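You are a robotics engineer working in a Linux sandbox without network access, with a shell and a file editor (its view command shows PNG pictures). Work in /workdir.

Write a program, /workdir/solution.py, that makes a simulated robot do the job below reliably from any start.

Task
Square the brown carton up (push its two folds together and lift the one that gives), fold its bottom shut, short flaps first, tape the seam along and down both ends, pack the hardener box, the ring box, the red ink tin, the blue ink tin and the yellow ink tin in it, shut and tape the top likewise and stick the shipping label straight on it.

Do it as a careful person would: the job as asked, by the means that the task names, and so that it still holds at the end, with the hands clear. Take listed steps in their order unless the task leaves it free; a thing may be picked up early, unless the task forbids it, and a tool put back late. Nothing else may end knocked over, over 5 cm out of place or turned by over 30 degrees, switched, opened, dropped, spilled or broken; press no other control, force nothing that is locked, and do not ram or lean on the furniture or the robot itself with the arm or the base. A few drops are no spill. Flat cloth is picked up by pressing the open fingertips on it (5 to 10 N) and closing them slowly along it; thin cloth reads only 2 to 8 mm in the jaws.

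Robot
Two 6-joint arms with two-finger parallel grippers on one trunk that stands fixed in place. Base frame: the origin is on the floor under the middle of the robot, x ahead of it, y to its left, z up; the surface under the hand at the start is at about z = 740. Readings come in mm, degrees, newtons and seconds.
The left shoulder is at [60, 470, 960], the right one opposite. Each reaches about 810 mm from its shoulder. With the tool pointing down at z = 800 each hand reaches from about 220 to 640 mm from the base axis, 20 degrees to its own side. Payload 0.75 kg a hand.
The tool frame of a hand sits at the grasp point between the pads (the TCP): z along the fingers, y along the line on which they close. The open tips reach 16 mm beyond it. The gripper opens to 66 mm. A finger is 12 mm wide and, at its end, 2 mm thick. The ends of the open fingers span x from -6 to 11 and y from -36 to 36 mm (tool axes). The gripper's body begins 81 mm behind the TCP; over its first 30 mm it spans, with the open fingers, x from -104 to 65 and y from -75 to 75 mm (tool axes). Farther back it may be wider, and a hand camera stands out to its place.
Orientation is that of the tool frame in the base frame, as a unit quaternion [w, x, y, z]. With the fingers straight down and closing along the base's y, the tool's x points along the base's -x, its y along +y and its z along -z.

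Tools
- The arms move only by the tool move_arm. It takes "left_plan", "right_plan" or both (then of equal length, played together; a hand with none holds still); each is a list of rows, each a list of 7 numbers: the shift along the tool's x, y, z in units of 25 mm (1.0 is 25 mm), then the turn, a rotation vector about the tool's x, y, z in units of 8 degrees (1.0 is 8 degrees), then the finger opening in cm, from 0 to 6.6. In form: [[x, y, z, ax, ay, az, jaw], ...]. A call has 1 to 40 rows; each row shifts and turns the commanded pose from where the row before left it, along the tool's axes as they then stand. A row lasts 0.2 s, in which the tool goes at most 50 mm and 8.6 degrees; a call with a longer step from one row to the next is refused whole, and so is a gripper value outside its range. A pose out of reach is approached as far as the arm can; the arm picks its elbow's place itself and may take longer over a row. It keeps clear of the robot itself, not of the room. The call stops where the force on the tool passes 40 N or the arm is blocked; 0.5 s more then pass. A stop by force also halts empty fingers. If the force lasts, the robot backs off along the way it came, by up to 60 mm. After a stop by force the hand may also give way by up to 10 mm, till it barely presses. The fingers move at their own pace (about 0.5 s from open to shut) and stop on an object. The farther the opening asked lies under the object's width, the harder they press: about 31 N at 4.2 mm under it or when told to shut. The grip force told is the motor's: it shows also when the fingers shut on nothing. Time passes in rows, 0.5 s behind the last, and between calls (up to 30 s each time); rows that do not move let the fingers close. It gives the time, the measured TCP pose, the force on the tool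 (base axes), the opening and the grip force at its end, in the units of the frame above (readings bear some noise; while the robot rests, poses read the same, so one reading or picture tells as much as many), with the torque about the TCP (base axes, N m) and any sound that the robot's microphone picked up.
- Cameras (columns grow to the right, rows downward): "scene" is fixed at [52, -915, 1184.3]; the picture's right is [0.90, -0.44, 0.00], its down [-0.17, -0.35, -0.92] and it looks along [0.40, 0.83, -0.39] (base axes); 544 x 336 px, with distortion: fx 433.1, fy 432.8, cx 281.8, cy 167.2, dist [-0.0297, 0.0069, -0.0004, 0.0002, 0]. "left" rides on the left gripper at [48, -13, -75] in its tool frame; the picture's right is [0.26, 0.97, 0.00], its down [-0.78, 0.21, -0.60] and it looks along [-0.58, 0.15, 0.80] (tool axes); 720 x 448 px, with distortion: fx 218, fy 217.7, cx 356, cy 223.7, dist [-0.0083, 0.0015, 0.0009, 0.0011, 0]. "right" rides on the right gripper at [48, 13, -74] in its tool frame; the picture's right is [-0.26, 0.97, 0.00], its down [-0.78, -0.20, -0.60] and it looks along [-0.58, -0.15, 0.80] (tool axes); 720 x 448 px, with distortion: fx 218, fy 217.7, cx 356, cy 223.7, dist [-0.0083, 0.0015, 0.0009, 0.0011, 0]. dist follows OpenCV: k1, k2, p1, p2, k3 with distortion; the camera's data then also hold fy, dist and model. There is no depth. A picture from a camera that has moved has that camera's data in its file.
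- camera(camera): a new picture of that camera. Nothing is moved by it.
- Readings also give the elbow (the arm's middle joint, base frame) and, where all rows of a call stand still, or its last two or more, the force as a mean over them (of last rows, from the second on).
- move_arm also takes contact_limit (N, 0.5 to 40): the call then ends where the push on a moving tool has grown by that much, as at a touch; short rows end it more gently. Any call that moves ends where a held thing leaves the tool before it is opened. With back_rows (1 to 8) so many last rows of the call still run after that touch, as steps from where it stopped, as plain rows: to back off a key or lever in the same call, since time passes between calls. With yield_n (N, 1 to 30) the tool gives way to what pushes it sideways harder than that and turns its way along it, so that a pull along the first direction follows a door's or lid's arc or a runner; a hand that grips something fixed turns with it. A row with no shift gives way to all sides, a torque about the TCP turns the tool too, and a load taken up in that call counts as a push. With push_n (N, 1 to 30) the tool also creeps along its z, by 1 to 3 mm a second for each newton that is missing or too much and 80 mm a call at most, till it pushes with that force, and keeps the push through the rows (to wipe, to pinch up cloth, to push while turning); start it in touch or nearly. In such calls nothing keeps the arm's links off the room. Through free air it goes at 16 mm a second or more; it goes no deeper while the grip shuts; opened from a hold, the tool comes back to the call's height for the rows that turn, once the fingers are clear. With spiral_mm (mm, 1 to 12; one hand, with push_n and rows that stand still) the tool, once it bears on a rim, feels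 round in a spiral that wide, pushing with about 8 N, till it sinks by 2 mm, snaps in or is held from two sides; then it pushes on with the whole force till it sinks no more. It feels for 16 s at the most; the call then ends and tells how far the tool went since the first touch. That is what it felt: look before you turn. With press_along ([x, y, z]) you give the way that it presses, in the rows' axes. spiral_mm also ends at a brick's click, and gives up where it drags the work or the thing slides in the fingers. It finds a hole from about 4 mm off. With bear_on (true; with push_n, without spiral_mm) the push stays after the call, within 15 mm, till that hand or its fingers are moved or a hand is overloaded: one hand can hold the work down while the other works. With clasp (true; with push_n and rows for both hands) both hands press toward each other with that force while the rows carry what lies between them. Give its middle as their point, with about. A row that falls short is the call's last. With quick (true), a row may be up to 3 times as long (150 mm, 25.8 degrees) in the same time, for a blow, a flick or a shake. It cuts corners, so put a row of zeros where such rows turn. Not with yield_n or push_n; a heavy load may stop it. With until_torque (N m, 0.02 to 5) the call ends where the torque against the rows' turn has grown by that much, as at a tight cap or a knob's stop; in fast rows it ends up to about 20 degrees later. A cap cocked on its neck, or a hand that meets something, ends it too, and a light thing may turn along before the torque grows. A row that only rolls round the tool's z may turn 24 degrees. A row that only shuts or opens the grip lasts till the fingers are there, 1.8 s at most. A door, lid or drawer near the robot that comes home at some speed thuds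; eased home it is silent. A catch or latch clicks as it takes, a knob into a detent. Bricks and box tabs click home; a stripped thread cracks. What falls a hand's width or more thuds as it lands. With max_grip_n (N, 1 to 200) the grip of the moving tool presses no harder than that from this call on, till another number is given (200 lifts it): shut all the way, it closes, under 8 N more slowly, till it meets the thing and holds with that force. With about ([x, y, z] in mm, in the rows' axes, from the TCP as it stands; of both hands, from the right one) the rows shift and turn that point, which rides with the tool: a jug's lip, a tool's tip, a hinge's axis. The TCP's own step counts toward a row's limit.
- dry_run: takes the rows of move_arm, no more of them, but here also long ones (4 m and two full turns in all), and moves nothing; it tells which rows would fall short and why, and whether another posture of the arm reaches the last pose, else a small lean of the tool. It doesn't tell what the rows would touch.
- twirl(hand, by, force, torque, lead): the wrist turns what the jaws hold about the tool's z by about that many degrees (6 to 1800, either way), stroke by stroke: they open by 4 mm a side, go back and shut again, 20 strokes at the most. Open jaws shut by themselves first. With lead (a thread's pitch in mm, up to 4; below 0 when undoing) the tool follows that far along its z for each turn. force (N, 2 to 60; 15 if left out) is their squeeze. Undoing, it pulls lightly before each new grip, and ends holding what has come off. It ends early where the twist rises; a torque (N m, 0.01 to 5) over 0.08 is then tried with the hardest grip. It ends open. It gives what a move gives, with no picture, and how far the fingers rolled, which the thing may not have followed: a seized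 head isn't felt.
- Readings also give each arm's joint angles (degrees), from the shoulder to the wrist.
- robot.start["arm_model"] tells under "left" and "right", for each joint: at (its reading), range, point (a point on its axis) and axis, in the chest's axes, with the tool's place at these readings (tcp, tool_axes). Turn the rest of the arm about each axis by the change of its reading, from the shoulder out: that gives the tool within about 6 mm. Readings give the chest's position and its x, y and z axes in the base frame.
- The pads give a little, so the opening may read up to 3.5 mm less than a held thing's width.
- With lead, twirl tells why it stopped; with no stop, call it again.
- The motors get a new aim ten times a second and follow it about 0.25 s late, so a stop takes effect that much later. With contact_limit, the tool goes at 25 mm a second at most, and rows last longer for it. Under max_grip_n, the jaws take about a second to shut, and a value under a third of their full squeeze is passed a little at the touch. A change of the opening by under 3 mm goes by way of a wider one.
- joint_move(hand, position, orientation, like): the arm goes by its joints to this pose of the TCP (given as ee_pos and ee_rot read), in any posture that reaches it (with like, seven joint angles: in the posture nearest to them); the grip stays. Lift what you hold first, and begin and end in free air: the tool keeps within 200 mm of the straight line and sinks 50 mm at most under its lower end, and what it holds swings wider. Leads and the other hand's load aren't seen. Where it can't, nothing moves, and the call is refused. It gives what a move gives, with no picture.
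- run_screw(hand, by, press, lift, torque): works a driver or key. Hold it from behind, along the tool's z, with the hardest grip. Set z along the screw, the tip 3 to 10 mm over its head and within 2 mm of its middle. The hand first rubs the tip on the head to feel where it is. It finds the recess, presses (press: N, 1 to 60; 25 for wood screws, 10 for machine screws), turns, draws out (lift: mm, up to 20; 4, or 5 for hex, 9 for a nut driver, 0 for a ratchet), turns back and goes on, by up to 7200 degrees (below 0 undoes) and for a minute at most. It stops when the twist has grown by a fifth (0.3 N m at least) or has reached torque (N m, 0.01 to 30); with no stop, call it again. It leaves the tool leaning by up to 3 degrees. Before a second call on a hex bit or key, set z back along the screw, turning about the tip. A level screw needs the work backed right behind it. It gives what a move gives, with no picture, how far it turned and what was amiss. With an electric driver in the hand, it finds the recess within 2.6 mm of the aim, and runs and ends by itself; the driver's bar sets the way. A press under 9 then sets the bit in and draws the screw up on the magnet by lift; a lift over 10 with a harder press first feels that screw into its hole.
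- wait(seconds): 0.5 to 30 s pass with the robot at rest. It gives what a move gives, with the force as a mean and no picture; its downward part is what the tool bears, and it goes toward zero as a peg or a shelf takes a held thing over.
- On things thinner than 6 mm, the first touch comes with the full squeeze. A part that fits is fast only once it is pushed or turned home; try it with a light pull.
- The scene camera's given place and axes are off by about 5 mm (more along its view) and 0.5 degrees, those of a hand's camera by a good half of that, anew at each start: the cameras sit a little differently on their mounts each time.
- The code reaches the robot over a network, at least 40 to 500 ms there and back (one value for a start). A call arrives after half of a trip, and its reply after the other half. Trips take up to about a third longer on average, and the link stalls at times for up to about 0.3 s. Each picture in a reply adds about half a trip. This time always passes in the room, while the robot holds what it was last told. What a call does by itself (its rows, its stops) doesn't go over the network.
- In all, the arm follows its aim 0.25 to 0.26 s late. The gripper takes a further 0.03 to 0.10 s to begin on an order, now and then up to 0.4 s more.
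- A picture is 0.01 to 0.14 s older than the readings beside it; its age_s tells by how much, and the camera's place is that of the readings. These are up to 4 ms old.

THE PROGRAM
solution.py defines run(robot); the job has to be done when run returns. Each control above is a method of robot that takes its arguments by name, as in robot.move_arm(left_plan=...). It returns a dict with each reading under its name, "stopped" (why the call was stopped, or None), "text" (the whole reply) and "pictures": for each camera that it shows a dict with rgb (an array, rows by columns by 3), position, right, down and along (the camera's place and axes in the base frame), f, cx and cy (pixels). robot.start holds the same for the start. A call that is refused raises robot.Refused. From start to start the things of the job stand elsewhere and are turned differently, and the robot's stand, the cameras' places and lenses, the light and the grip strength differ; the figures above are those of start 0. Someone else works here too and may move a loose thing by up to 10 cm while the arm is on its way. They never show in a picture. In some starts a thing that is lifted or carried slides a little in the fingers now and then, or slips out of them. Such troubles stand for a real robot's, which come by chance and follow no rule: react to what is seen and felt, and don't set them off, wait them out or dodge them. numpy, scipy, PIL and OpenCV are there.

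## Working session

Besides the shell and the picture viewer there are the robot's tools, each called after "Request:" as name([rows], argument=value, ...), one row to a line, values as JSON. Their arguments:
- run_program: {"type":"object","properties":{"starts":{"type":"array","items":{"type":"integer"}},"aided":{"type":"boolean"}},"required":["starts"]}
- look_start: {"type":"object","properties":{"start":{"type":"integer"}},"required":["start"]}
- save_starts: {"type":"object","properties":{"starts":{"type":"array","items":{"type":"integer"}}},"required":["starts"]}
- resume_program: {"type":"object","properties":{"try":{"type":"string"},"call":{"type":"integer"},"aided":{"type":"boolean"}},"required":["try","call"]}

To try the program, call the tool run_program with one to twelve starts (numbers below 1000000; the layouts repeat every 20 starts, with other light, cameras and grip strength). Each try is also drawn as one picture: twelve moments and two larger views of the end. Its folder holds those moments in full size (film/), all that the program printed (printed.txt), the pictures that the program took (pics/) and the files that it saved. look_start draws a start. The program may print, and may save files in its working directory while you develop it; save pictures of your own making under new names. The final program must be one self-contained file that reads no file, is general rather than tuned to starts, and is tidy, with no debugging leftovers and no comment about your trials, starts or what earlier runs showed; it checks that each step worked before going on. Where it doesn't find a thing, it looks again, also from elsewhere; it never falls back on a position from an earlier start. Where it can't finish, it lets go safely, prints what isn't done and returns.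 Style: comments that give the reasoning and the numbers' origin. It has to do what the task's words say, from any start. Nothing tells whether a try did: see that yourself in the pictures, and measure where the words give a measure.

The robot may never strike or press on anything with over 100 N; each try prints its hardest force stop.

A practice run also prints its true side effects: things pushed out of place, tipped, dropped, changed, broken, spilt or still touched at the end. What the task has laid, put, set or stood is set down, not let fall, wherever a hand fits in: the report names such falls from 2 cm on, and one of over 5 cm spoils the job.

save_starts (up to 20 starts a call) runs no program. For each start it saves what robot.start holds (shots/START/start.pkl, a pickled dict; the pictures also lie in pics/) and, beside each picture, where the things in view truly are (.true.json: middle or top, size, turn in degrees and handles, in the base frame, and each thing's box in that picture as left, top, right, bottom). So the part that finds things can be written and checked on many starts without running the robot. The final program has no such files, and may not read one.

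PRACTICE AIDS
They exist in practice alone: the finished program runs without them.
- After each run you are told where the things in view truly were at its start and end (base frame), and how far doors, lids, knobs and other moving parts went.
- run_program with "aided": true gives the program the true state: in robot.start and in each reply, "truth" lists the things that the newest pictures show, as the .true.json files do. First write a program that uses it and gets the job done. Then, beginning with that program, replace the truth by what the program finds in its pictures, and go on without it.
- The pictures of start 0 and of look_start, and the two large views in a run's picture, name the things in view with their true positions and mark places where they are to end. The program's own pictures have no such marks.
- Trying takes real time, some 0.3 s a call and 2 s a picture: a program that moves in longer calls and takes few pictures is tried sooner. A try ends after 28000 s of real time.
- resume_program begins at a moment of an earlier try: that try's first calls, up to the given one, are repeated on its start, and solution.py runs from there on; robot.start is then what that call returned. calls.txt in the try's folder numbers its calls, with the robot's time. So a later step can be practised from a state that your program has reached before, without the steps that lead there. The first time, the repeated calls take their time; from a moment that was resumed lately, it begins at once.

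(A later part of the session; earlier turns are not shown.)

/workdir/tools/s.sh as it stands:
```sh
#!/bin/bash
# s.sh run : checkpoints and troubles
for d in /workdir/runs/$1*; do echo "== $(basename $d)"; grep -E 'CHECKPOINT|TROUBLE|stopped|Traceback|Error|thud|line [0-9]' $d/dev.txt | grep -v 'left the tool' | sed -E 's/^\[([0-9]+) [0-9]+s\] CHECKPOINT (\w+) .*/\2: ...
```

Request:
run_program(starts=[110,116,107,115,113,117,122,106,119,120,118,130])

```text
start 110: the program ran to its end; ended at 1054 s after 595 calls; force stops 0; side effects: none; picture: runs/100_start110/film.png
truly, at the start (base frame, mm): brown carton middle [330.0, -170.0, 742.0], turned -90.0 degrees; hardener box middle [348.0, 116.0, 756.0], turned -146.0 degrees; brown carton inside top [285.0, -170.0, 823.0], turned -90.0 degrees; ring box middle [369.0, 6.0, 752.0], turned 91.0 degrees; ink tin middle [268.0, -17.0, 760.0], turned 133.0 degrees; ink tin middle [274.0, 257.0, 760.0], turned -174.0 degrees; ink tin middle [398.0, 222.0, 760.0], turned 64.0 degrees; shipping label middle [470.0, 60.0, 815.0], turned -90.0 degrees; brown carton back top flap middle [421.0, -330.0, 751.0], turned to 0.0 degrees (shut 90.0, open 0.0); brown carton right top flap middle [417.0, -360.0, 745.0], turned to -0.0 degrees (shut 90.0, open 0.0); brown carton front top flap middle [421.0, -170.0, 742.0], turned to 0.0 degrees (shut 90.0, open 0.0); brown carton back wall middle [330.0, -330.0, 751.0], turned to 178.0 degrees (shut 90.0, open 0.0); brown carton left top flap middle [417.0, -140.0, 748.0], turned to 0.0 degrees (shut 90.0, open 0.0); label feeder middle [496.0, 60.0, 777.0], turned -90.0 degrees; brown carton right wall middle [330.0, -360.0, 745.0], turned to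 2.0 degrees (shut 90.0, open 0.0); brown carton left wall middle [330.0, -140.0, 748.0], turned to 2.0 degrees (shut 90.0, open 0.0)
truly, at the end (base frame, mm): brown carton middle [329.0, -174.0, 792.0], turned 151.0 degrees; shipping label middle [386.0, -65.0, 845.0], turned -119.0 degrees; brown carton front top flap middle [349.0, -138.0, 843.0], turned to 90.3 degrees (shut 90.0, open 0.0); brown carton left top flap middle [430.0, -136.0, 837.0], turned to 93.6 degrees (shut 90.0, open 0.0); brown carton right top flap middle [305.0, -67.0, 837.0], turned to 93.1 degrees (shut 90.0, open 0.0); brown carton back top flap middle [387.0, -65.0, 843.0], turned to 90.4 degrees (shut 90.0, open 0.0); brown carton right wall middle [270.0, -48.0, 792.0], turned to 89.3 degrees (shut 90.0, open 0.0); brown carton left wall middle [466.0, -156.0, 792.0], turned to 89.3 degrees (shut 90.0, open 0.0); brown carton back wall middle [406.0, -30.0, 792.0], turned to 90.7 degrees (shut 90.0, open 0.0); label feeder middle [496.0, 60.0, 777.0], turned -90.0 degrees; brown carton front bottom flap middle [349.0, -138.0, 742.0], turned to 90.0 degrees (shut 90.0, open 0.0)
truly, parts that move: brown carton back top flap turns from 90 (shut) to 0 (open) degrees: 0 at the start, -55.4 to 90.5 on the way, 90.4 at the end; brown carton right top flap turns from 90 (shut) to 0 (open) degrees: -0 at the start, -0 to 166.2 on the way, 93.1 at the end; brown carton front top flap turns from 90 (shut) to 0 (open) degrees: 0 at the start, -55.7 to 90.5 on the way, 90.3 at the end; brown carton back wall turns from 90 (shut) to 0 (open) degrees: 178 at the start, 45 to 178 on the way, 90.7 at the end; brown carton left top flap turns from 90 (shut) to 0 (open) degrees: 0 at the start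, 0 to 160.4 on the way, 93.6 at the end; brown carton right wall turns from 90 (shut) to 0 (open) degrees: 2 at the start, 2 to 135 on the way, 89.3 at the end; brown carton left wall turns from 90 (shut) to 0 (open) degrees: 2 at the start, 2 to 115.1 on the way, 89.3 at the end; brown carton left bottom flap turns from 90 (shut) to 0 (open) degrees: 0 at the start, 0 to 163 on the way, 89.7 at the end
done

start 116: the program ran to its end; ended at 1130 s after 651 calls; force stops 0; side effects: none; picture: runs/100_start116/film.png
truly, at the start (base frame, mm): brown carton middle [330.0, -170.0, 742.0], turned -90.0 degrees; hardener box middle [370.0, 192.0, 756.0], turned 105.0 degrees; brown carton inside top [285.0, -170.0, 823.0], turned -90.0 degrees; ring box middle [361.0, -20.0, 752.0], turned 10.0 degrees; ink tin middle [222.0, 5.0, 760.0], turned -2.0 degrees; ink tin middle [228.0, 90.0, 760.0], turned -2.0 degrees; ink tin middle [259.0, 260.0, 760.0], turned -158.0 degrees; shipping label middle [470.0, 60.0, 815.0], turned -90.0 degrees; brown carton left wall middle [330.0, -140.0, 748.0], turned to 2.0 degrees (shut 90.0, open 0.0); brown carton left top flap middle [417.0, -140.0, 748.0], turned to 0.0 degrees (shut 90.0, open 0.0); brown carton front top flap middle [421.0, -170.0, 742.0], turned to 0.0 degrees (shut 90.0, open 0.0); brown carton left bottom flap middle [243.0, -140.0, 748.0], turned to 0.0 degrees (shut 90.0, open 0.0); brown carton back wall middle [330.0, -330.0, 751.0], turned to 178.0 degrees (shut 90.0, open 0.0); brown carton front bottom flap middle [239.0, -170.0, 742.0], turned to 0.0 degrees (shut 90.0, open 0.0); brown carton back top flap middle [421.0, -330.0, 751.0], turned to 0.0 degrees (shut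 90.0, open 0.0); label feeder middle [496.0, 60.0, 777.0], turned -90.0 degrees
truly, at the end (base frame, mm): brown carton middle [337.0, -172.0, 792.0], turned 152.0 degrees; shipping label middle [393.0, -65.0, 845.0], turned -118.0 degrees; brown carton front top flap middle [356.0, -136.0, 843.0], turned to 90.3 degrees (shut 90.0, open 0.0); brown carton left top flap middle [438.0, -133.0, 839.0], turned to 90.0 degrees (shut 90.0, open 0.0); brown carton right top flap middle [312.0, -67.0, 837.0], turned to 92.5 degrees (shut 90.0, open 0.0); brown carton back top flap middle [395.0, -63.0, 843.0], turned to 90.3 degrees (shut 90.0, open 0.0); brown carton right wall middle [276.0, -48.0, 792.0], turned to 90.1 degrees (shut 90.0, open 0.0); brown carton left wall middle [474.0, -152.0, 792.0], turned to 90.1 degrees (shut 90.0, open 0.0); brown carton back wall middle [413.0, -27.0, 792.0], turned to 89.9 degrees (shut 90.0, open 0.0); label feeder middle [496.0, 60.0, 777.0], turned -90.0 degrees
truly, parts that move: brown carton left wall turns from 90 (shut) to 0 (open) degrees: 2 at the start, 2 to 115.5 on the way, 90.1 at the end; brown carton left top flap turns from 90 (shut) to 0 (open) degrees: 0 at the start, 0 to 146.3 on the way, 90 at the end; brown carton front top flap turns from 90 (shut) to 0 (open) degrees: 0 at the start, -55.6 to 90.5 on the way, 90.3 at the end; brown carton left bottom flap turns from 90 (shut) to 0 (open) degrees: 0 at the start, 0 to 163.8 on the way, 89.8 at the end; brown carton back wall turns from 90 (shut) to 0 (open) degrees: 178 at the start, 45 to 178 on the way, 89.9 at the end; brown carton front bottom flap turns from 90 (shut) to 0 (open) degrees: 0 at the start, -1.5 to 90.7 on the way, 90 at the end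; brown carton back top flap turns from 90 (shut) to 0 (open) degrees: 0 at the start, -51.4 to 90.5 on the way, 90.3 at the end; brown carton right top flap turns from 90 (shut) to 0 (open) degrees: -0 at the start, -0 to 164.3 on the way, 92.5 at the end
done

start 107: the program ran to its end; ended at 1303 s after 661 calls; force stops 0; side effects: none; picture: runs/100_start107/film.png
truly, at the start (base frame, mm): brown carton middle [289.0, -205.0, 742.0], turned -62.0 degrees; hardener box middle [343.0, 114.0, 756.0], turned -18.0 degrees; brown carton inside top [249.0, -225.0, 823.0], turned -62.0 degrees; ring box middle [349.0, 8.0, 752.0], turned 50.0 degrees; ink tin middle [244.0, 2.0, 760.0], turned -32.0 degrees; ink tin middle [232.0, 141.0, 760.0], turned -4.0 degrees; ink tin middle [460.0, 165.0, 760.0], turned 34.0 degrees; shipping label middle [513.0, 24.0, 815.0], turned -104.0 degrees; brown carton back top flap middle [444.0, -304.0, 751.0], turned to 0.0 degrees (shut 90.0, open 0.0); brown carton right top flap middle [455.0, -332.0, 745.0], turned to -0.0 degrees (shut 90.0, open 0.0); brown carton back wall middle [363.0, -346.0, 751.0], turned to 178.0 degrees (shut 90.0, open 0.0); brown carton right wall middle [377.0, -373.0, 745.0], turned to 2.0 degrees (shut 90.0, open 0.0); brown carton front top flap middle [370.0, -162.0, 742.0], turned to 0.0 degrees (shut 90.0, open 0.0); brown carton left top flap middle [352.0, -137.0, 748.0], turned to 0.0 degrees (shut 90.0, open 0.0); label feeder middle [538.0, 18.0, 777.0], turned -104.0 degrees; brown carton back bottom flap middle [282.0, -389.0, 751.0], turned to 0.0 degrees (shut 90.0, open 0.0)
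truly, at the end (base frame, mm): brown carton middle [331.0, -159.0, 792.0], turned 162.0 degrees; shipping label middle [365.0, -41.0, 845.0], turned -108.0 degrees; brown carton front top flap middle [344.0, -120.0, 843.0], turned to 90.1 degrees (shut 90.0, open 0.0); brown carton left top flap middle [421.0, -104.0, 839.0], turned to 90.1 degrees (shut 90.0, open 0.0); brown carton back top flap middle [364.0, -40.0, 843.0], turned to 90.3 degrees (shut 90.0, open 0.0); brown carton right top flap middle [287.0, -56.0, 836.0], turned to 95.0 degrees (shut 90.0, open 0.0); brown carton left wall middle [460.0, -115.0, 792.0], turned to 87.8 degrees (shut 90.0, open 0.0); brown carton back wall middle [377.0, -1.0, 792.0], turned to 92.2 degrees (shut 90.0, open 0.0); brown carton right wall middle [248.0, -45.0, 792.0], turned to 87.8 degrees (shut 90.0, open 0.0); brown carton front bottom flap middle [344.0, -120.0, 742.0], turned to 90.0 degrees (shut 90.0, open 0.0); label feeder middle [543.0, 12.0, 777.0], turned -98.0 degrees
truly, parts that move: brown carton back top flap turns from 90 (shut) to 0 (open) degrees: 0 at the start, -56.9 to 90.4 on the way, 90.3 at the end; brown carton right top flap turns from 90 (shut) to 0 (open) degrees: -0 at the start, -0 to 165.5 on the way, 95 at the end; brown carton back wall turns from 90 (shut) to 0 (open) degrees: 178 at the start, 45 to 178 on the way, 92.2 at the end; brown carton right wall turns from 90 (shut) to 0 (open) degrees: 2 at the start, 2 to 135 on the way, 87.8 at the end; brown carton front top flap turns from 90 (shut) to 0 (open) degrees: 0 at the start, -55.2 to 90.3 on the way, 90.1 at the end; brown carton left top flap turns from 90 (shut) to 0 (open) degrees: 0 at the start, 0 to 146.3 on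 the way, 90.1 at the end; brown carton back bottom flap turns from 90 (shut) to 0 (open) degrees: 0 at the start, -1.5 to 90.5 on the way, 90 at the end; brown carton left wall turns from 90 (shut) to 0 (open) degrees: 2 at the start, 2 to 135 on the way, 87.8 at the end
done

start 115: the program ran to its end; ended at 1146 s after 688 calls; force stops 0; side effects: none; picture: runs/100_start115/film.png
truly, at the start (base frame, mm): brown carton middle [416.0, -191.0, 742.0], turned -125.0 degrees; hardener box middle [533.0, 260.0, 756.0], turned 163.0 degrees; brown carton inside top [379.0, -166.0, 823.0], turned -125.0 degrees; ring box middle [372.0, 65.0, 752.0], turned -57.0 degrees; ink tin middle [281.0, 41.0, 760.0], turned 86.0 degrees; ink tin middle [303.0, 280.0, 760.0], turned 174.0 degrees; ink tin middle [326.0, 170.0, 760.0], turned -109.0 degrees; shipping label middle [514.0, 59.0, 815.0], turned -101.0 degrees; brown carton left bottom flap middle [361.0, -117.0, 748.0], turned to 0.0 degrees (shut 90.0, open 0.0); label feeder middle [539.0, 54.0, 777.0], turned -101.0 degrees; brown carton front bottom flap middle [341.0, -139.0, 742.0], turned to 0.0 degrees (shut 90.0, open 0.0); brown carton left wall middle [433.0, -167.0, 748.0], turned to 2.0 degrees (shut 90.0, open 0.0); brown carton back bottom flap middle [250.0, -271.0, 751.0], turned to 0.0 degrees (shut 90.0, open 0.0); brown carton left top flap middle [505.0, -216.0, 748.0], turned to 0.0 degrees (shut 90.0, open 0.0); brown carton back wall middle [325.0, -323.0, 751.0], turned to 178.0 degrees (shut 90.0, open 0.0); brown carton right bottom flap middle [236.0, -298.0, 745.0], turned to -0.0 degrees (shut 90.0, open 0.0)
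truly, at the end (base frame, mm): brown carton middle [330.0, -161.0, 792.0], turned 151.0 degrees; shipping label middle [388.0, -51.0, 845.0], turned -118.0 degrees; brown carton front top flap middle [350.0, -125.0, 843.0], turned to 90.3 degrees (shut 90.0, open 0.0); brown carton left top flap middle [431.0, -124.0, 838.0], turned to 91.5 degrees (shut 90.0, open 0.0); brown carton back top flap middle [389.0, -53.0, 843.0], turned to 90.4 degrees (shut 90.0, open 0.0); brown carton right top flap middle [307.0, -54.0, 835.0], turned to 96.3 degrees (shut 90.0, open 0.0); brown carton left wall middle [467.0, -143.0, 792.0], turned to 89.5 degrees (shut 90.0, open 0.0); brown carton right wall middle [271.0, -35.0, 792.0], turned to 89.5 degrees (shut 90.0, open 0.0); brown carton back wall middle [408.0, -17.0, 792.0], turned to 90.5 degrees (shut 90.0, open 0.0); brown carton front bottom flap middle [350.0, -125.0, 742.0], turned to 90.0 degrees (shut 90.0, open 0.0); label feeder middle [539.0, 54.0, 777.0], turned -101.0 degrees
truly, parts that move: brown carton left bottom flap turns from 90 (shut) to 0 (open) degrees: 0 at the start, 0 to 163.1 on the way, 89.8 at the end; brown carton front bottom flap turns from 90 (shut) to 0 (open) degrees: 0 at the start, -1.5 to 90.6 on the way, 90 at the end; brown carton left wall turns from 90 (shut) to 0 (open) degrees: 2 at the start, 2 to 116.4 on the way, 89.5 at the end; brown carton back bottom flap turns from 90 (shut) to 0 (open) degrees: 0 at the start, -1.5 to 90.7 on the way, 90 at the end; brown carton left top flap turns from 90 (shut) to 0 (open) degrees: 0 at the start, 0 to 146.3 on the way, 91.5 at the end; brown carton back wall turns from 90 (shut) to 0 (open) degrees: 178 at the start, 45 to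 178 on the way, 90.5 at the end; brown carton right bottom flap turns from 90 (shut) to 0 (open) degrees: -0 at the start, -0 to 161 on the way, 89.8 at the end; brown carton front top flap turns from 90 (shut) to 0 (open) degrees: 0 at the start, -55.9 to 90.6 on the way, 90.3 at the end
Trouble: an arm was stopped on its way (stopped in row 10 (left hand): the held thing left the tool; the commanded pose is now the measured one).
Trouble: the tape gun slipped out of the hand.
done

start 113: the program ran to its end; ended at 1141 s after 668 calls; force stops 0; side effects: none; picture: runs/100_start113/film.png
truly, at the start (base frame, mm): brown carton middle [385.0, -213.0, 742.0], turned -72.0 degrees; hardener box middle [375.0, 151.0, 756.0], turned -86.0 degrees; brown carton inside top [343.0, -227.0, 823.0], turned -72.0 degrees; ring box middle [403.0, 7.0, 752.0], turned 100.0 degrees; ink tin middle [302.0, 32.0, 760.0], turned 6.0 degrees; ink tin middle [480.0, 153.0, 760.0], turned -160.0 degrees; ink tin middle [288.0, 199.0, 760.0], turned 2.0 degrees; shipping label middle [525.0, 30.0, 815.0], turned -108.0 degrees; brown carton left wall middle [376.0, -184.0, 748.0], turned to 2.0 degrees (shut 90.0, open 0.0); brown carton left bottom flap middle [293.0, -212.0, 748.0], turned to 0.0 degrees (shut 90.0, open 0.0); brown carton left top flap middle [459.0, -157.0, 748.0], turned to 0.0 degrees (shut 90.0, open 0.0); brown carton front bottom flap middle [299.0, -241.0, 742.0], turned to 0.0 degrees (shut 90.0, open 0.0); brown carton front top flap middle [472.0, -184.0, 742.0], turned to 0.0 degrees (shut 90.0, open 0.0); brown carton back wall middle [435.0, -365.0, 751.0], turned to 178.0 degrees (shut 90.0, open 0.0); brown carton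 back bottom flap middle [348.0, -393.0, 751.0], turned to 0.0 degrees (shut 90.0, open 0.0); brown carton back top flap middle [522.0, -336.0, 751.0], turned to 0.0 degrees (shut 90.0, open 0.0)
truly, at the end (base frame, mm): brown carton middle [342.0, -155.0, 792.0], turned 157.0 degrees; shipping label middle [390.0, -44.0, 845.0], turned -113.0 degrees; brown carton front top flap middle [358.0, -117.0, 843.0], turned to 90.3 degrees (shut 90.0, open 0.0); brown carton left top flap middle [438.0, -108.0, 838.0], turned to 91.6 degrees (shut 90.0, open 0.0); brown carton back top flap middle [388.0, -41.0, 843.0], turned to 90.4 degrees (shut 90.0, open 0.0); brown carton right top flap middle [307.0, -51.0, 835.0], turned to 96.0 degrees (shut 90.0, open 0.0); brown carton left wall middle [476.0, -123.0, 792.0], turned to 89.0 degrees (shut 90.0, open 0.0); brown carton right wall middle [270.0, -35.0, 792.0], turned to 89.0 degrees (shut 90.0, open 0.0); brown carton back wall middle [404.0, -3.0, 792.0], turned to 91.0 degrees (shut 90.0, open 0.0); brown carton front bottom flap middle [358.0, -117.0, 742.0], turned to 90.0 degrees (shut 90.0, open 0.0); label feeder middle [562.0, 6.0, 777.0], turned -93.0 degrees
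truly, parts that move: brown carton left wall turns from 90 (shut) to 0 (open) degrees: 2 at the start, 2 to 135 on the way, 89 at the end; brown carton left bottom flap turns from 90 (shut) to 0 (open) degrees: 0 at the start, 0 to 167.7 on the way, 89.8 at the end; brown carton left top flap turns from 90 (shut) to 0 (open) degrees: 0 at the start, 0 to 146.2 on the way, 91.6 at the end; brown carton front bottom flap turns from 90 (shut) to 0 (open) degrees: 0 at the start, -0.6 to 90.7 on the way, 90 at the end; brown carton front top flap turns from 90 (shut) to 0 (open) degrees: 0 at the start, -53.5 to 90.5 on the way, 90.3 at the end; brown carton back wall turns from 90 (shut) to 0 (open) degrees: 178 at the start, 45 to 178 on the way, 91 at the end; brown carton back bottom flap turns from 90 (shut) to 0 (open) degrees: 0 at the start, 0 to 90.8 on the way, 90 at the end; brown carton back top flap turns from 90 (shut) to 0 (open) degrees: 0 at the start, -57.3 to 90.6 on the way, 90.4 at the end
done

start 117: the program ran to its end; ended at 1106 s after 636 calls; force stops 0; side effects: none; picture: runs/100_start117/film.png
truly, at the start (base frame, mm): brown carton middle [424.0, -213.0, 742.0], turned -100.0 degrees; hardener box middle [329.0, 229.0, 756.0], turned -44.0 degrees; brown carton inside top [380.0, -205.0, 823.0], turned -100.0 degrees; ring box middle [438.0, -19.0, 752.0], turned 91.0 degrees; ink tin middle [344.0, -17.0, 760.0], turned -18.0 degrees; ink tin middle [465.0, 111.0, 760.0], turned -159.0 degrees; ink tin middle [382.0, 102.0, 760.0], turned -82.0 degrees; shipping label middle [549.0, 61.0, 815.0], turned -91.0 degrees; brown carton back top flap middle [485.0, -387.0, 751.0], turned to 0.0 degrees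 (shut 90.0, open 0.0); brown carton back wall middle [395.0, -371.0, 751.0], turned to 178.0 degrees (shut 90.0, open 0.0); brown carton front top flap middle [514.0, -230.0, 742.0], turned to 0.0 degrees (shut 90.0, open 0.0); brown carton left top flap middle [516.0, -200.0, 748.0], turned to 0.0 degrees (shut 90.0, open 0.0); brown carton left wall middle [430.0, -184.0, 748.0], turned to 2.0 degrees (shut 90.0, open 0.0); brown carton right top flap middle [476.0, -416.0, 745.0], turned to -0.0 degrees (shut 90.0, open 0.0); brown carton right wall middle [390.0, -400.0, 745.0], turned to 2.0 degrees (shut 90.0, open 0.0); brown carton back bottom flap middle [305.0, -354.0, 751.0], turned to 0.0 degrees (shut 90.0, open 0.0)
truly, at the end (base frame, mm): brown carton middle [329.0, -161.0, 792.0], turned 151.0 degrees; shipping label middle [386.0, -52.0, 845.0], turned -119.0 degrees; brown carton front top flap middle [349.0, -126.0, 843.0], turned to 90.3 degrees (shut 90.0, open 0.0); brown carton left top flap middle [433.0, -124.0, 836.0], turned to 94.7 degrees (shut 90.0, open 0.0); brown carton back top flap middle [392.0, -55.0, 843.0], turned to 90.4 degrees (shut 90.0, open 0.0); brown carton right top flap middle [308.0, -57.0, 838.0], turned to 91.9 degrees (shut 90.0, open 0.0); brown carton left wall middle [468.0, -145.0, 792.0], turned to 90.9 degrees (shut 90.0, open 0.0); brown carton right wall middle [273.0, -36.0, 792.0], turned to 90.9 degrees (shut 90.0, open 0.0); brown carton back wall middle [411.0, -20.0, 792.0], turned to 89.1 degrees (shut 90.0, open 0.0); label feeder middle [575.0, 60.0, 777.0], turned -91.0 degrees
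truly, parts that move: brown carton back top flap turns from 90 (shut) to 0 (open) degrees: 0 at the start, -55.2 to 90.5 on the way, 90.4 at the end; brown carton back wall turns from 90 (shut) to 0 (open) degrees: 178 at the start, 45 to 178 on the way, 89.1 at the end; brown carton front top flap turns from 90 (shut) to 0 (open) degrees: 0 at the start, -53.6 to 90.4 on the way, 90.3 at the end; brown carton left top flap turns from 90 (shut) to 0 (open) degrees: 0 at the start, 0 to 158 on the way, 94.7 at the end; brown carton left wall turns from 90 (shut) to 0 (open) degrees: 2 at the start, 2 to 135 on the way, 90.9 at the end; brown carton right top flap turns from 90 (shut) to 0 (open) degrees: -0 at the start, -0 to 156.7 on the way, 91.9 at the end; brown carton right wall turns from 90 (shut) to 0 (open) degrees: 2 at the start, 2 to 135 on the way, 90.9 at the end; brown carton back bottom flap turns from 90 (shut) to 0 (open) degrees: 0 at the start, -1.5 to 90.5 on the way, 90 at the end
done

start 122: the program ran to its end; ended at 1178 s after 627 calls; force stops 0; side effects: none; picture: runs/100_start122/film.png
truly, at the start (base frame, mm): brown carton middle [348.0, -116.0, 742.0], turned -93.0 degrees; hardener box middle [376.0, 312.0, 756.0], turned 22.0 degrees; brown carton inside top [304.0, -114.0, 823.0], turned -93.0 degrees; ring box middle [407.0, 53.0, 752.0], turned -162.0 degrees; ink tin middle [279.0, 57.0, 760.0], turned -16.0 degrees; ink tin middle [353.0, 161.0, 760.0], turned 30.0 degrees; ink tin middle [432.0, 135.0, 760.0], turned 3.0 degrees; shipping label middle [522.0, 93.0, 815.0], turned -105.0 degrees; brown carton left bottom flap middle [263.0, -82.0, 748.0], turned to 0.0 degrees (shut 90.0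, open 0.0); label feeder middle [547.0, 87.0, 777.0], turned -105.0 degrees; brown carton front bottom flap middle [257.0, -112.0, 742.0], turned to 0.0 degrees (shut 90.0, open 0.0); brown carton left wall middle [350.0, -86.0, 748.0], turned to 2.0 degrees (shut 90.0, open 0.0); brown carton back bottom flap middle [250.0, -272.0, 751.0], turned to 0.0 degrees (shut 90.0, open 0.0); brown carton back wall middle [341.0, -276.0, 751.0], turned to 178.0 degrees (shut 90.0, open 0.0); brown carton left top flap middle [437.0, -90.0, 748.0], turned to 0.0 degrees (shut 90.0, open 0.0); brown carton front top flap middle [440.0, -120.0, 742.0], turned to 0.0 degrees (shut 90.0, open 0.0)
truly, at the end (base frame, mm): brown carton middle [324.0, -165.0, 792.0], turned 151.0 degrees; shipping label middle [380.0, -55.0, 845.0], turned -119.0 degrees; brown carton front top flap middle [344.0, -129.0, 843.0], turned to 90.5 degrees (shut 90.0, open 0.0); brown carton left top flap middle [426.0, -128.0, 835.0], turned to 96.0 degrees (shut 90.0, open 0.0); brown carton back top flap middle [384.0, -57.0, 843.0], turned to 90.6 degrees (shut 90.0, open 0.0); brown carton right top flap middle [301.0, -59.0, 834.0], turned to 97.1 degrees (shut 90.0, open 0.0); brown carton left wall middle [462.0, -148.0, 792.0], turned to 89.9 degrees (shut 90.0, open 0.0); brown carton right wall middle [266.0, -39.0, 792.0], turned to 89.9 degrees (shut 90.0, open 0.0); brown carton back wall middle [404.0, -22.0, 792.0], turned to 90.1 degrees (shut 90.0, open 0.0); brown carton front bottom flap middle [344.0, -129.0, 742.0], turned to 90.0 degrees (shut 90.0, open 0.0); label feeder middle [547.0, 87.0, 777.0], turned -105.0 degrees; red tape gun middle [437.0, -458.0, 769.0], turned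 14.0 degrees
truly, parts that move: brown carton left bottom flap turns from 90 (shut) to 0 (open) degrees: 0 at the start, 0 to 165.6 on the way, 89.8 at the end; brown carton front bottom flap turns from 90 (shut) to 0 (open) degrees: 0 at the start, -1.5 to 90.8 on the way, 90 at the end; brown carton left wall turns from 90 (shut) to 0 (open) degrees: 2 at the start, 2 to 114.2 on the way, 89.9 at the end; brown carton back bottom flap turns from 90 (shut) to 0 (open) degrees: 0 at the start, -1.5 to 90.8 on the way, 90 at the end; brown carton back wall turns from 90 (shut) to 0 (open) degrees: 178 at the start, 45 to 178 on the way, 90.1 at the end; brown carton left top flap turns from 90 (shut) to 0 (open) degrees: 0 at the start, 0 to 163.6 on the way, 96 at the end; brown carton front top flap turns from 90 (shut) to 0 (open) degrees: 0 at the start, -52.7 to 90.8 on the way, 90.5 at the end; brown carton back top flap turns from 90 (shut) to 0 (open) degrees: 0 at the start, -54.8 to 90.8 on the way, 90.6 at the end
done

start 106: the program ran to its end; ended at 1021 s after 630 calls; force stops 0; side effects: none; picture: runs/100_start106/film.png
truly, at the start (base frame, mm): brown carton middle [382.0, -168.0, 742.0], turned -93.0 degrees; hardener box middle [512.0, 222.0, 756.0], turned -172.0 degrees; brown carton inside top [337.0, -166.0, 823.0], turned -93.0 degrees; ring box middle [400.0, 57.0, 752.0], turned 172.0 degrees; ink tin middle [279.0, 18.0, 760.0], turned 4.0 degrees; ink tin middle [373.0, 180.0, 760.0], turned 121.0 degrees; ink tin middle [268.0, 118.0, 760.0], turned -4.0 degrees; shipping label middle [555.0, 69.0, 815.0], turned -83.0 degrees; brown carton left bottom flap middle [296.0, -134.0, 748.0], turned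 to 0.0 degrees (shut 90.0, open 0.0); brown carton front bottom flap middle [291.0, -164.0, 742.0], turned to 0.0 degrees (shut 90.0, open 0.0); brown carton left wall middle [383.0, -138.0, 748.0], turned to 2.0 degrees (shut 90.0, open 0.0); label feeder middle [581.0, 73.0, 777.0], turned -83.0 degrees; brown carton left top flap middle [471.0, -142.0, 748.0], turned to 0.0 degrees (shut 90.0, open 0.0); brown carton back bottom flap middle [283.0, -323.0, 751.0], turned to 0.0 degrees (shut 90.0, open 0.0); brown carton front top flap middle [473.0, -172.0, 742.0], turned to 0.0 degrees (shut 90.0, open 0.0); brown carton back wall middle [374.0, -328.0, 751.0], turned to 178.0 degrees (shut 90.0, open 0.0)
truly, at the end (base frame, mm): brown carton middle [333.0, -175.0, 792.0], turned 150.0 degrees; shipping label middle [395.0, -68.0, 845.0], turned -120.0 degrees; brown carton front top flap middle [353.0, -140.0, 843.0], turned to 90.5 degrees (shut 90.0, open 0.0); brown carton left top flap middle [436.0, -140.0, 836.0], turned to 95.0 degrees (shut 90.0, open 0.0); brown carton right top flap middle [312.0, -69.0, 835.0], turned to 96.4 degrees (shut 90.0, open 0.0); brown carton back top flap middle [395.0, -69.0, 843.0], turned to 90.6 degrees (shut 90.0, open 0.0); brown carton left wall middle [471.0, -160.0, 792.0], turned to 90.2 degrees (shut 90.0, open 0.0); brown carton right wall middle [277.0, -48.0, 792.0], turned to 90.2 degrees (shut 90.0, open 0.0); brown carton back wall middle [416.0, -34.0, 792.0], turned to 89.8 degrees (shut 90.0, open 0.0); brown carton front bottom flap middle [353.0, -140.0, 742.0], turned to 90.0 degrees (shut 90.0, open 0.0); label feeder middle [581.0, 73.0, 777.0], turned -83.0 degrees
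truly, parts that move: brown carton left bottom flap turns from 90 (shut) to 0 (open) degrees: 0 at the start, 0 to 165.3 on the way, 89.8 at the end; brown carton front bottom flap turns from 90 (shut) to 0 (open) degrees: 0 at the start, -1.5 to 90.6 on the way, 90 at the end; brown carton left wall turns from 90 (shut) to 0 (open) degrees: 2 at the start, 2 to 135 on the way, 90.2 at the end; brown carton left top flap turns from 90 (shut) to 0 (open) degrees: 0 at the start, 0 to 158.2 on the way, 95 at the end; brown carton back bottom flap turns from 90 (shut) to 0 (open) degrees: 0 at the start, -1.5 to 90.7 on the way, 90.3 at the end; brown carton front top flap turns from 90 (shut) to 0 (open) degrees: 0 at the start, -53 to 90.7 on the way, 90.5 at the end; brown carton back wall turns from 90 (shut) to 0 (open) degrees: 178 at the start, 45 to 178 on the way, 89.8 at the end; brown carton back top flap turns from 90 (shut) to 0 (open) degrees: 0 at the start, -54.3 to 90.7 on the way, 90.6 at the end
done

start 119: the program ran to its end; ended at 1236 s after 712 calls; force stops 0; side effects: none; picture: runs/100_start119/film.png
truly, at the start (base frame, mm): brown carton middle [383.0, -134.0, 742.0], turned -87.0 degrees; hardener box middle [385.0, 304.0, 756.0], turned 80.0 degrees; brown carton inside top [339.0, -136.0, 823.0], turned -87.0 degrees; ring box middle [368.0, 128.0, 752.0], turned -78.0 degrees; ink tin middle [255.0, 55.0, 760.0], turned 9.0 degrees; ink tin middle [287.0, 146.0, 760.0], turned -3.0 degrees; ink tin middle [297.0, 237.0, 760.0], turned 158.0 degrees; shipping label middle [541.0, 66.0, 815.0], turned -118.0 degrees; brown carton left bottom flap middle [294.0, -108.0, 748.0], turned to 0.0 degrees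 (shut 90.0, open 0.0); brown carton left wall middle [382.0, -103.0, 748.0], turned to 2.0 degrees (shut 90.0, open 0.0); brown carton front bottom flap middle [292.0, -138.0, 742.0], turned to 0.0 degrees (shut 90.0, open 0.0); brown carton left top flap middle [469.0, -99.0, 748.0], turned to 0.0 degrees (shut 90.0, open 0.0); brown carton front top flap middle [474.0, -129.0, 742.0], turned to 0.0 degrees (shut 90.0, open 0.0); brown carton back bottom flap middle [300.0, -298.0, 751.0], turned to 0.0 degrees (shut 90.0, open 0.0); brown carton back wall middle [392.0, -293.0, 751.0], turned to 178.0 degrees (shut 90.0, open 0.0); brown carton right bottom flap middle [306.0, -328.0, 745.0], turned to -0.0 degrees (shut 90.0, open 0.0)
truly, at the end (base frame, mm): brown carton middle [336.0, -161.0, 792.0], turned 153.0 degrees; shipping label middle [388.0, -48.0, 845.0], turned -116.0 degrees; brown carton front top flap middle [355.0, -125.0, 843.0], turned to 90.1 degrees (shut 90.0, open 0.0); brown carton left top flap middle [437.0, -121.0, 839.0], turned to 90.0 degrees (shut 90.0, open 0.0); brown carton back top flap middle [392.0, -52.0, 843.0], turned to 90.2 degrees (shut 90.0, open 0.0); brown carton right top flap middle [310.0, -56.0, 839.0], turned to 90.7 degrees (shut 90.0, open 0.0); brown carton left wall middle [473.0, -139.0, 792.0], turned to 90.0 degrees (shut 90.0, open 0.0); brown carton right wall middle [274.0, -37.0, 792.0], turned to 90.0 degrees (shut 90.0, open 0.0); brown carton back wall middle [411.0, -16.0, 792.0], turned to 90.0 degrees (shut 90.0, open 0.0); brown carton front bottom flap middle [355.0, -125.0, 742.0], turned to 90.0 degrees (shut 90.0, open 0.0); label feeder middle [564.0, 54.0, 777.0], turned -118.0 degrees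; red tape gun middle [422.0, -478.0, 769.0], turned 20.0 degrees
truly, parts that move: brown carton left bottom flap turns from 90 (shut) to 0 (open) degrees: 0 at the start, 0 to 163.4 on the way, 89.8 at the end; brown carton left wall turns from 90 (shut) to 0 (open) degrees: 2 at the start, 2 to 135 on the way, 90 at the end; brown carton front bottom flap turns from 90 (shut) to 0 (open) degrees: 0 at the start, -1.4 to 90.8 on the way, 90 at the end; brown carton left top flap turns from 90 (shut) to 0 (open) degrees: 0 at the start, 0 to 146.2 on the way, 90 at the end; brown carton front top flap turns from 90 (shut) to 0 (open) degrees: 0 at the start, -55.1 to 90.4 on the way, 90.1 at the end; brown carton back bottom flap turns from 90 (shut) to 0 (open) degrees: 0 at the start, 0 to 90.8 on the way, 90.1 at the end; brown carton back wall turns from 90 (shut) to 0 (open) degrees: 178 at the start, 45 to 178 on the way, 90 at the end; brown carton right bottom flap turns from 90 (shut) to 0 (open) degrees: -0 at the start, -0 to 164.3 on the way, 89.8 at the end
Trouble: an arm was stopped on its way (stopped in row 8 (left hand): the held thing left the tool; the commanded pose is now the measured one).
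Trouble: an arm was stopped on its way (stopped in row 9 (right hand): the held thing left the tool; the commanded pose is now the measured one).
done

start 120: the program ran to its end; ended at 1158 s after 624 calls; force stops 0; side effects: none; picture: runs/100_start120/film.png
truly, at the start (base frame, mm): brown carton middle [351.0, -196.0, 742.0], turned -81.0 degrees; hardener box middle [546.0, 180.0, 756.0], turned 146.0 degrees; brown carton inside top [307.0, -203.0, 823.0], turned -81.0 degrees; ring box middle [474.0, -13.0, 752.0], turned -91.0 degrees; ink tin middle [317.0, -1.0, 760.0], turned 49.0 degrees; ink tin middle [433.0, 123.0, 760.0], turned 107.0 degrees; ink tin middle [365.0, 266.0, 760.0], turned -114.0 degrees; shipping label middle [560.0, 13.0, 815.0], turned -89.0 degrees; brown carton left wall middle [347.0, -166.0, 748.0], turned to 2.0 degrees (shut 90.0, open 0.0); brown carton left top flap middle [433.0, -153.0, 748.0], turned to 0.0 degrees (shut 90.0, open 0.0); brown carton left bottom flap middle [260.0, -180.0, 748.0], turned to 0.0 degrees (shut 90.0, open 0.0); brown carton front top flap middle [442.0, -182.0, 742.0], turned to 0.0 degrees (shut 90.0, open 0.0); brown carton front bottom flap middle [261.0, -210.0, 742.0], turned to 0.0 degrees (shut 90.0, open 0.0); brown carton back wall middle [376.0, -354.0, 751.0], turned to 178.0 degrees (shut 90.0, open 0.0); brown carton back top flap middle [466.0, -340.0, 751.0], turned to 0.0 degrees (shut 90.0, open 0.0); brown carton back bottom flap middle [286.0, -368.0, 751.0], turned to 0.0 degrees (shut 90.0, open 0.0)
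truly, at the end (base frame, mm): brown carton middle [329.0, -176.0, 792.0], turned 150.0 degrees; shipping label middle [389.0, -69.0, 845.0], turned -120.0 degrees; brown carton front top flap middle [349.0, -140.0, 843.0], turned to 90.3 degrees (shut 90.0, open 0.0); brown carton left top flap middle [433.0, -141.0, 839.0], turned to 90.6 degrees (shut 90.0, open 0.0); brown carton right top flap middle [309.0, -70.0, 835.0], turned to 95.7 degrees (shut 90.0, open 0.0); brown carton back top flap middle [393.0, -71.0, 843.0], turned to 90.3 degrees (shut 90.0, open 0.0); brown carton right wall middle [275.0, -49.0, 792.0], turned to 91.0 degrees (shut 90.0, open 0.0); brown carton left wall middle [468.0, -162.0, 792.0], turned to 91.0 degrees (shut 90.0, open 0.0); brown carton back wall middle [414.0, -36.0, 792.0], turned to 89.0 degrees (shut 90.0, open 0.0); brown carton front bottom flap middle [349.0, -140.0, 742.0], turned to 90.0 degrees (shut 90.0, open 0.0); label feeder middle [586.0, 14.0, 777.0], turned -89.0 degrees
truly, parts that move: brown carton left wall turns from 90 (shut) to 0 (open) degrees: 2 at the start, 2 to 114.3 on the way, 91 at the end; brown carton left top flap turns from 90 (shut) to 0 (open) degrees: 0 at the start, 0 to 146.3 on the way, 90.6 at the end; brown carton left bottom flap turns from 90 (shut) to 0 (open) degrees: 0 at the start, 0 to 165.3 on the way, 89.7 at the end; brown carton front top flap turns from 90 (shut) to 0 (open) degrees: 0 at the start, -53.9 to 90.6 on the way, 90.3 at the end; brown carton front bottom flap turns from 90 (shut) to 0 (open) degrees: 0 at the start, -1.5 to 90.5 on the way, 90 at the end; brown carton back wall turns from 90 (shut) to 0 (open) degrees: 178 at the start, 45 to 178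 on the way, 89 at the end; brown carton back top flap turns from 90 (shut) to 0 (open) degrees: 0 at the start, -54.5 to 90.5 on the way, 90.3 at the end; brown carton back bottom flap turns from 90 (shut) to 0 (open) degrees: 0 at the start, -1.5 to 90.7 on the way, 90 at the end
done

start 118: the program ran to its end; ended at 1111 s after 605 calls; force stops 0; side effects: none; picture: runs/100_start118/film.png
truly, at the start (base frame, mm): brown carton middle [304.0, -153.0, 742.0], turned -92.0 degrees; hardener box middle [335.0, 230.0, 756.0], turned 79.0 degrees; brown carton inside top [260.0, -151.0, 823.0], turned -92.0 degrees; ring box middle [304.0, 92.0, 752.0], turned -8.0 degrees; ink tin middle [260.0, 15.0, 760.0], turned 6.0 degrees; ink tin middle [219.0, 92.0, 760.0], turned 3.0 degrees; ink tin middle [246.0, 203.0, 760.0], turned -6.0 degrees; shipping label middle [490.0, 101.0, 815.0], turned -114.0 degrees; brown carton left wall middle [305.0, -123.0, 748.0], turned to 2.0 degrees (shut 90.0, open 0.0); brown carton left top flap middle [393.0, -127.0, 748.0], turned to 0.0 degrees (shut 90.0, open 0.0); brown carton front top flap middle [395.0, -157.0, 742.0], turned to 0.0 degrees (shut 90.0, open 0.0); brown carton left bottom flap middle [218.0, -120.0, 748.0], turned to 0.0 degrees (shut 90.0, open 0.0); brown carton front bottom flap middle [213.0, -149.0, 742.0], turned to 0.0 degrees (shut 90.0, open 0.0); brown carton back wall middle [298.0, -313.0, 751.0], turned to 178.0 degrees (shut 90.0, open 0.0); brown carton back top flap middle [389.0, -317.0, 751.0], turned to 0.0 degrees (shut 90.0, open 0.0); label feeder middle [513.0, 90.0, 777.0], turned -114.0 degrees
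truly, at the end (base frame, mm): brown carton middle [329.0, -166.0, 792.0], turned 151.0 degrees; shipping label middle [389.0, -56.0, 845.0], turned -118.0 degrees; brown carton front top flap middle [349.0, -130.0, 843.0], turned to 90.3 degrees (shut 90.0, open 0.0); brown carton left top flap middle [432.0, -128.0, 836.0], turned to 94.0 degrees (shut 90.0, open 0.0); brown carton right top flap middle [306.0, -60.0, 838.0], turned to 91.9 degrees (shut 90.0, open 0.0); brown carton back top flap middle [390.0, -58.0, 843.0], turned to 90.4 degrees (shut 90.0, open 0.0); brown carton left wall middle [467.0, -147.0, 792.0], turned to 90.5 degrees (shut 90.0, open 0.0); brown carton right wall middle [271.0, -40.0, 792.0], turned to 90.5 degrees (shut 90.0, open 0.0); brown carton back wall middle [409.0, -23.0, 792.0], turned to 89.5 degrees (shut 90.0, open 0.0); brown carton front bottom flap middle [349.0, -130.0, 742.0], turned to 90.0 degrees (shut 90.0, open 0.0); label feeder middle [513.0, 90.0, 777.0], turned -114.0 degrees; carton leaflet middle [704.0, -247.0, 873.0], turned -90.0 degrees
truly, parts that move: brown carton left wall turns from 90 (shut) to 0 (open) degrees: 2 at the start, 2 to 135 on the way, 90.5 at the end; brown carton left top flap turns from 90 (shut) to 0 (open) degrees: 0 at the start, 0 to 158.7 on the way, 94 at the end; brown carton front top flap turns from 90 (shut) to 0 (open) degrees: 0 at the start, -55.3 to 90.5 on the way, 90.3 at the end; brown carton left bottom flap turns from 90 (shut) to 0 (open) degrees: 0 at the start, 0 to 162.7 on the way, 89.8 at the end; brown carton front bottom flap turns from 90 (shut) to 0 (open) degrees: 0 at the start, -1.5 to 90.7 on the way, 90 at the end; brown carton back wall turns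 from 90 (shut) to 0 (open) degrees: 178 at the start, 45 to 178 on the way, 89.5 at the end; brown carton back top flap turns from 90 (shut) to 0 (open) degrees: 0 at the start, -53 to 90.5 on the way, 90.4 at the end; brown carton right top flap turns from 90 (shut) to 0 (open) degrees: -0 at the start, -0 to 172 on the way, 91.9 at the end
done

start 130: the program ran to its end; ended at 1143 s after 617 calls; force stops 0; side effects: none; picture: runs/100_start130/film.png
truly, at the start (base frame, mm): brown carton middle [330.0, -170.0, 742.0], turned -90.0 degrees; hardener box middle [348.0, 116.0, 756.0], turned -146.0 degrees; brown carton inside top [285.0, -170.0, 823.0], turned -90.0 degrees; ring box middle [369.0, 6.0, 752.0], turned 91.0 degrees; ink tin middle [268.0, -17.0, 760.0], turned 133.0 degrees; ink tin middle [274.0, 257.0, 760.0], turned -174.0 degrees; ink tin middle [398.0, 222.0, 760.0], turned 64.0 degrees; shipping label middle [470.0, 60.0, 815.0], turned -90.0 degrees; brown carton left wall middle [330.0, -140.0, 748.0], turned to 2.0 degrees (shut 90.0, open 0.0); brown carton left top flap middle [417.0, -140.0, 748.0], turned to 0.0 degrees (shut 90.0, open 0.0); brown carton front top flap middle [421.0, -170.0, 742.0], turned to 0.0 degrees (shut 90.0, open 0.0); brown carton left bottom flap middle [243.0, -140.0, 748.0], turned to 0.0 degrees (shut 90.0, open 0.0); brown carton back wall middle [330.0, -330.0, 751.0], turned to 178.0 degrees (shut 90.0, open 0.0); brown carton front bottom flap middle [239.0, -170.0, 742.0], turned to 0.0 degrees (shut 90.0, open 0.0); brown carton back top flap middle [421.0, -330.0, 751.0], turned to 0.0 degrees (shut 90.0, open 0.0); label feeder middle [496.0, 60.0, 777.0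], turned -90.0 degrees
truly, at the end (base frame, mm): brown carton middle [329.0, -178.0, 792.0], turned 151.0 degrees; shipping label middle [388.0, -68.0, 845.0], turned -119.0 degrees; brown carton front top flap middle [349.0, -142.0, 843.0], turned to 90.3 degrees (shut 90.0, open 0.0); brown carton left top flap middle [431.0, -141.0, 839.0], turned to 90.8 degrees (shut 90.0, open 0.0); brown carton right top flap middle [306.0, -71.0, 836.0], turned to 94.5 degrees (shut 90.0, open 0.0); brown carton back top flap middle [388.0, -70.0, 843.0], turned to 90.4 degrees (shut 90.0, open 0.0); brown carton right wall middle [271.0, -51.0, 792.0], turned to 89.6 degrees (shut 90.0, open 0.0); brown carton left wall middle [466.0, -160.0, 792.0], turned to 89.6 degrees (shut 90.0, open 0.0); brown carton back wall middle [408.0, -34.0, 792.0], turned to 90.4 degrees (shut 90.0, open 0.0); label feeder middle [496.0, 60.0, 777.0], turned -90.0 degrees; brown carton front bottom flap middle [349.0, -142.0, 742.0], turned to 90.0 degrees (shut 90.0, open 0.0)
truly, parts that move: brown carton left wall turns from 90 (shut) to 0 (open) degrees: 2 at the start, 2 to 135 on the way, 89.6 at the end; brown carton left top flap turns from 90 (shut) to 0 (open) degrees: 0 at the start, 0 to 146.3 on the way, 90.8 at the end; brown carton front top flap turns from 90 (shut) to 0 (open) degrees: 0 at the start, -55.7 to 90.5 on the way, 90.3 at the end; brown carton left bottom flap turns from 90 (shut) to 0 (open) degrees: 0 at the start, 0 to 164.4 on the way, 89.8 at the end; brown carton back wall turns from 90 (shut) to 0 (open) degrees: 178 at the start, 45 to 178 on the way, 90.4 at the end; brown carton front bottom flap turns from 90 (shut) to 0 (open) degrees: 0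 at the start, -0.4 to 90.7 on the way, 90 at the end; brown carton back top flap turns from 90 (shut) to 0 (open) degrees: 0 at the start, -52.7 to 90.6 on the way, 90.4 at the end; brown carton right top flap turns from 90 (shut) to 0 (open) degrees: -0 at the start, -0 to 161.3 on the way, 94.5 at the end
Trouble: an arm was stopped on its way (out of reach).
Trouble: an arm was stopped on its way (out of reach).
Trouble: an arm was stopped on its way (out of reach).
done
```

```bash
cd /workdir && for s in 107 113; do r=runs/100_start$s; grep -h "square the carton up\| rise:\| 115:\| over:\|alone\| clasp:\| place \|label feeder\|CHECKPOINT" $r/dev.txt | cut -c1-150; echo; done; for s in 115 119 130; do tools/s.sh 100_start$s; done
```

```text
[25 43s] CHECKPOINT survey wall=112
[115 209s] CHECKPOINT clear wall=252
[115 209s]  . square the carton up 13.62 P[320. -80. 740.]z[0.0, 0.0, 1.0]y-90
[134 249s] rise: L err[-1.   1.7  0.8] F[-3. 24.  4.] w64 R err[1.  5.4 1.7] F[ -1. -18.  -3.] w66
[135 253s] rise: L err[-1.  -2.3  0.7] F[2. 5. 0.] w64 R err[-0.1  0.9  0.2] F[-1. -9.  0.] w66
[136 259s] rise: L err[0.6 0.2 1.1] F[-1.  5.  8.] w64 R err[ 1.3 -1.4 -0.3] F[-4. -5. 13.] w66
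[139 263s] alone: L err[-1.  -1.   2.3] F[ 2. -2. -1.] w64 R err[ 1.3  0.1 -0.3] F[-4. -4. 14.] w66
[140 267s] 115: L err[-2.4 -0.5  2. ] F[ 3. -2. -2.] w64 R err[1.7 2.2 0.8] F[-0. -0. 10.] w66
[142 276s] over: L err[-3.2  0.3  2. ] F[ 2. -1. -2.] w64 R err[ 7.8 -4.5  2.9] F[-2. -8. 13.] w66
[147 284s] CHECKPOINT square wall=336
[161 316s] clasp: L err[ 0.1  1.1 -0.3] F[-1. 12.  3.] w0 R err[ 1.7 -0.8  0.2] F[ -2. -11.   1.] w66
[162 322s] over: L err[-4.5 -0.8 -2.5] F[-3.  6.  1.] w0 R err[-3.3 -2.1 -8.1] F[-1. -8.  0.] w66
[163 327s]  . place [320. -75. -72.]
[172 342s] CHECKPOINT stood wall=398
[190 380s] CHECKPOINT short wall=438
[218 426s] CHECKPOINT long wall=478
[297 585s] CHECKPOINT taped wall=637
[330 673s] clasp: L err[4.2 3.8 0.2] F[ 3. 11.  1.] w0 R err[-0.5 -0.9 -2.7] F[ -9. -11.   5.] w66
[332 686s] over: L err[4.2 0.8 3. ] F[ 0. 10.  0.] w0 R err[-3.5  0.1 -6.5] F[ -6. -10.   1.] w66
[333 692s]  . place [320.  35. -20.]
[342 705s] CHECKPOINT upright wall=770
[367 748s] CHECKPOINT flared wall=802
[488 956s] CHECKPOINT packed wall=950
[506 996s] CHECKPOINT short2 wall=993
[530 1036s] CHECKPOINT long2 wall=1025
[611 1198s] CHECKPOINT taped2 wall=1184
[618 1209s]  . label feeder 0.65 [-2.5 -6.4  0. ]
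[647 1266s] CHECKPOINT label wall=1241
[661 1301s] CHECKPOINT pressed wall=1263
[661 1301s] CHECKPOINT tidy wall=1263

[25 37s] CHECKPOINT survey wall=74
[126 189s] CHECKPOINT clear wall=202
[126 189s]  . square the carton up 11.73 P[320. -60. 740.]z[0.0, 0.0, 1.0]y-90
[147 231s] rise: L err[-0.7 -1.2  0.9] F[-1. 22.  6.] w64 R err[2.2 5.6 0.5] F[  1. -17.  -1.] w66
[148 235s] rise: L err[-3.9 -4.5  0.9] F[3. 4. 1.] w64 R err[-0.9  0.3 -0.6] F[ 0. -6. -1.] w66
[149 241s] rise: L err[-3.7 -1.8  1.5] F[-0.  1.  6.] w64 R err[-0.  -5.  -1.6] F[-4. -6. 12.] w66
[152 245s] alone: L err[-2.1 -5.8  0.3] F[ 2. -2. -3.] w64 R err[ 0.3 -4.3 -1.3] F[-3. -5. 12.] w66
[153 248s] 115: L err[-3.1 -5.1  0.1] F[ 2. -2. -3.] w64 R err[0.1 0.8 1.4] F[-2. -1.  8.] w66
[155 257s] over: L err[-3.6 -4.6  0.2] F[ 2. -1. -2.] w64 R err[ 6.3 -3.3  2.3] F[-3. -7.  8.] w66
[160 265s] CHECKPOINT square wall=291
[174 293s] clasp: L err[1.  0.7 0.1] F[-1. 10.  3.] w0 R err[0.7 1.2 2.2] F[-0. -9. -1.] w66
[175 299s] over: L err[-1.6  0.4 -1.6] F[-1.  3.  2.] w0 R err[-4.8  0.7 -5. ] F[-3. -6.  0.] w66
[176 304s]  . place [320. -75. -72.]
[185 319s] CHECKPOINT stood wall=355
[203 354s] CHECKPOINT short wall=395
[236 394s] CHECKPOINT long wall=435
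[313 536s] CHECKPOINT taped wall=598
[326 582s] clasp: L err[ 2.4 -1.  -1.2] F[ 4. 11.  2.] w0 R err[-1.8 -2.3 -3. ] F[ -8. -10.   2.] w66
[328 594s] over: L err[ 1.9 -3.2  1.1] F[ 1.  8. -0.] w0 R err[-3.7 -2.1 -5.4] F[-5. -8.  1.] w66
[329 600s]  . place [320.  35. -20.]
[338 612s] CHECKPOINT upright wall=732
[362 647s] CHECKPOINT flared wall=759
[482 822s] CHECKPOINT packed wall=895
[501 858s] CHECKPOINT short2 wall=940
[529 896s] CHECKPOINT long2 wall=971
[612 1038s] CHECKPOINT taped2 wall=1114
[619 1048s]  . label feeder 0.45 [ 29.3 -23.5   0. ]
[624 1056s]  . label feeder 0.56 [-0.9  2.   0. ]
[654 1109s] CHECKPOINT label wall=1175
[668 1141s] CHECKPOINT pressed wall=1196
[668 1141s] CHECKPOINT tidy wall=1196

== 100_start115
survey:25 clear:88 square:123 stood:167 short:185 long:212 taped:293 upright:319 flared:343 [405 696s] heard thud packed:492 short2:510 long2:537 [551 907s] TROUBLE line  done tape_end take_gun grasp_gun sight_gun Slipped: the tape gun slipped out of the hand taped2:637 label:674 pressed:688 tidy:688 
08:09:32
== 100_start119
survey:25 clear:92 square:124 stood:149 short:169 long:200 taped:280 upright:298 flared:320 packed:495 short2:513 long2:541 [602 1030s] heard thud taped2:657 label:699 pressed:712 tidy:712 
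08:09:32
== 100_start130
survey:25 clear:94 square:117 stood:142 short:161 long:186 taped:266 [271 518s] TROUBLE line  done turn_upright turn_over travel follow Trouble: an arm was stopped on its way (out of reach) [277 542s] TROUBLE line  done turn_upright turn_over travel follow Trouble: an arm was stopped on its way (out of reach) [283 569s] TROUBLE line  done turn_upright turn_over travel follow Trouble: an arm was stopped on its way (out of reach) upright:306 flared:331 packed:452 short2:471 long2:498 taped2:574 label:606 pressed:617 tidy:617 
08:09:32
```

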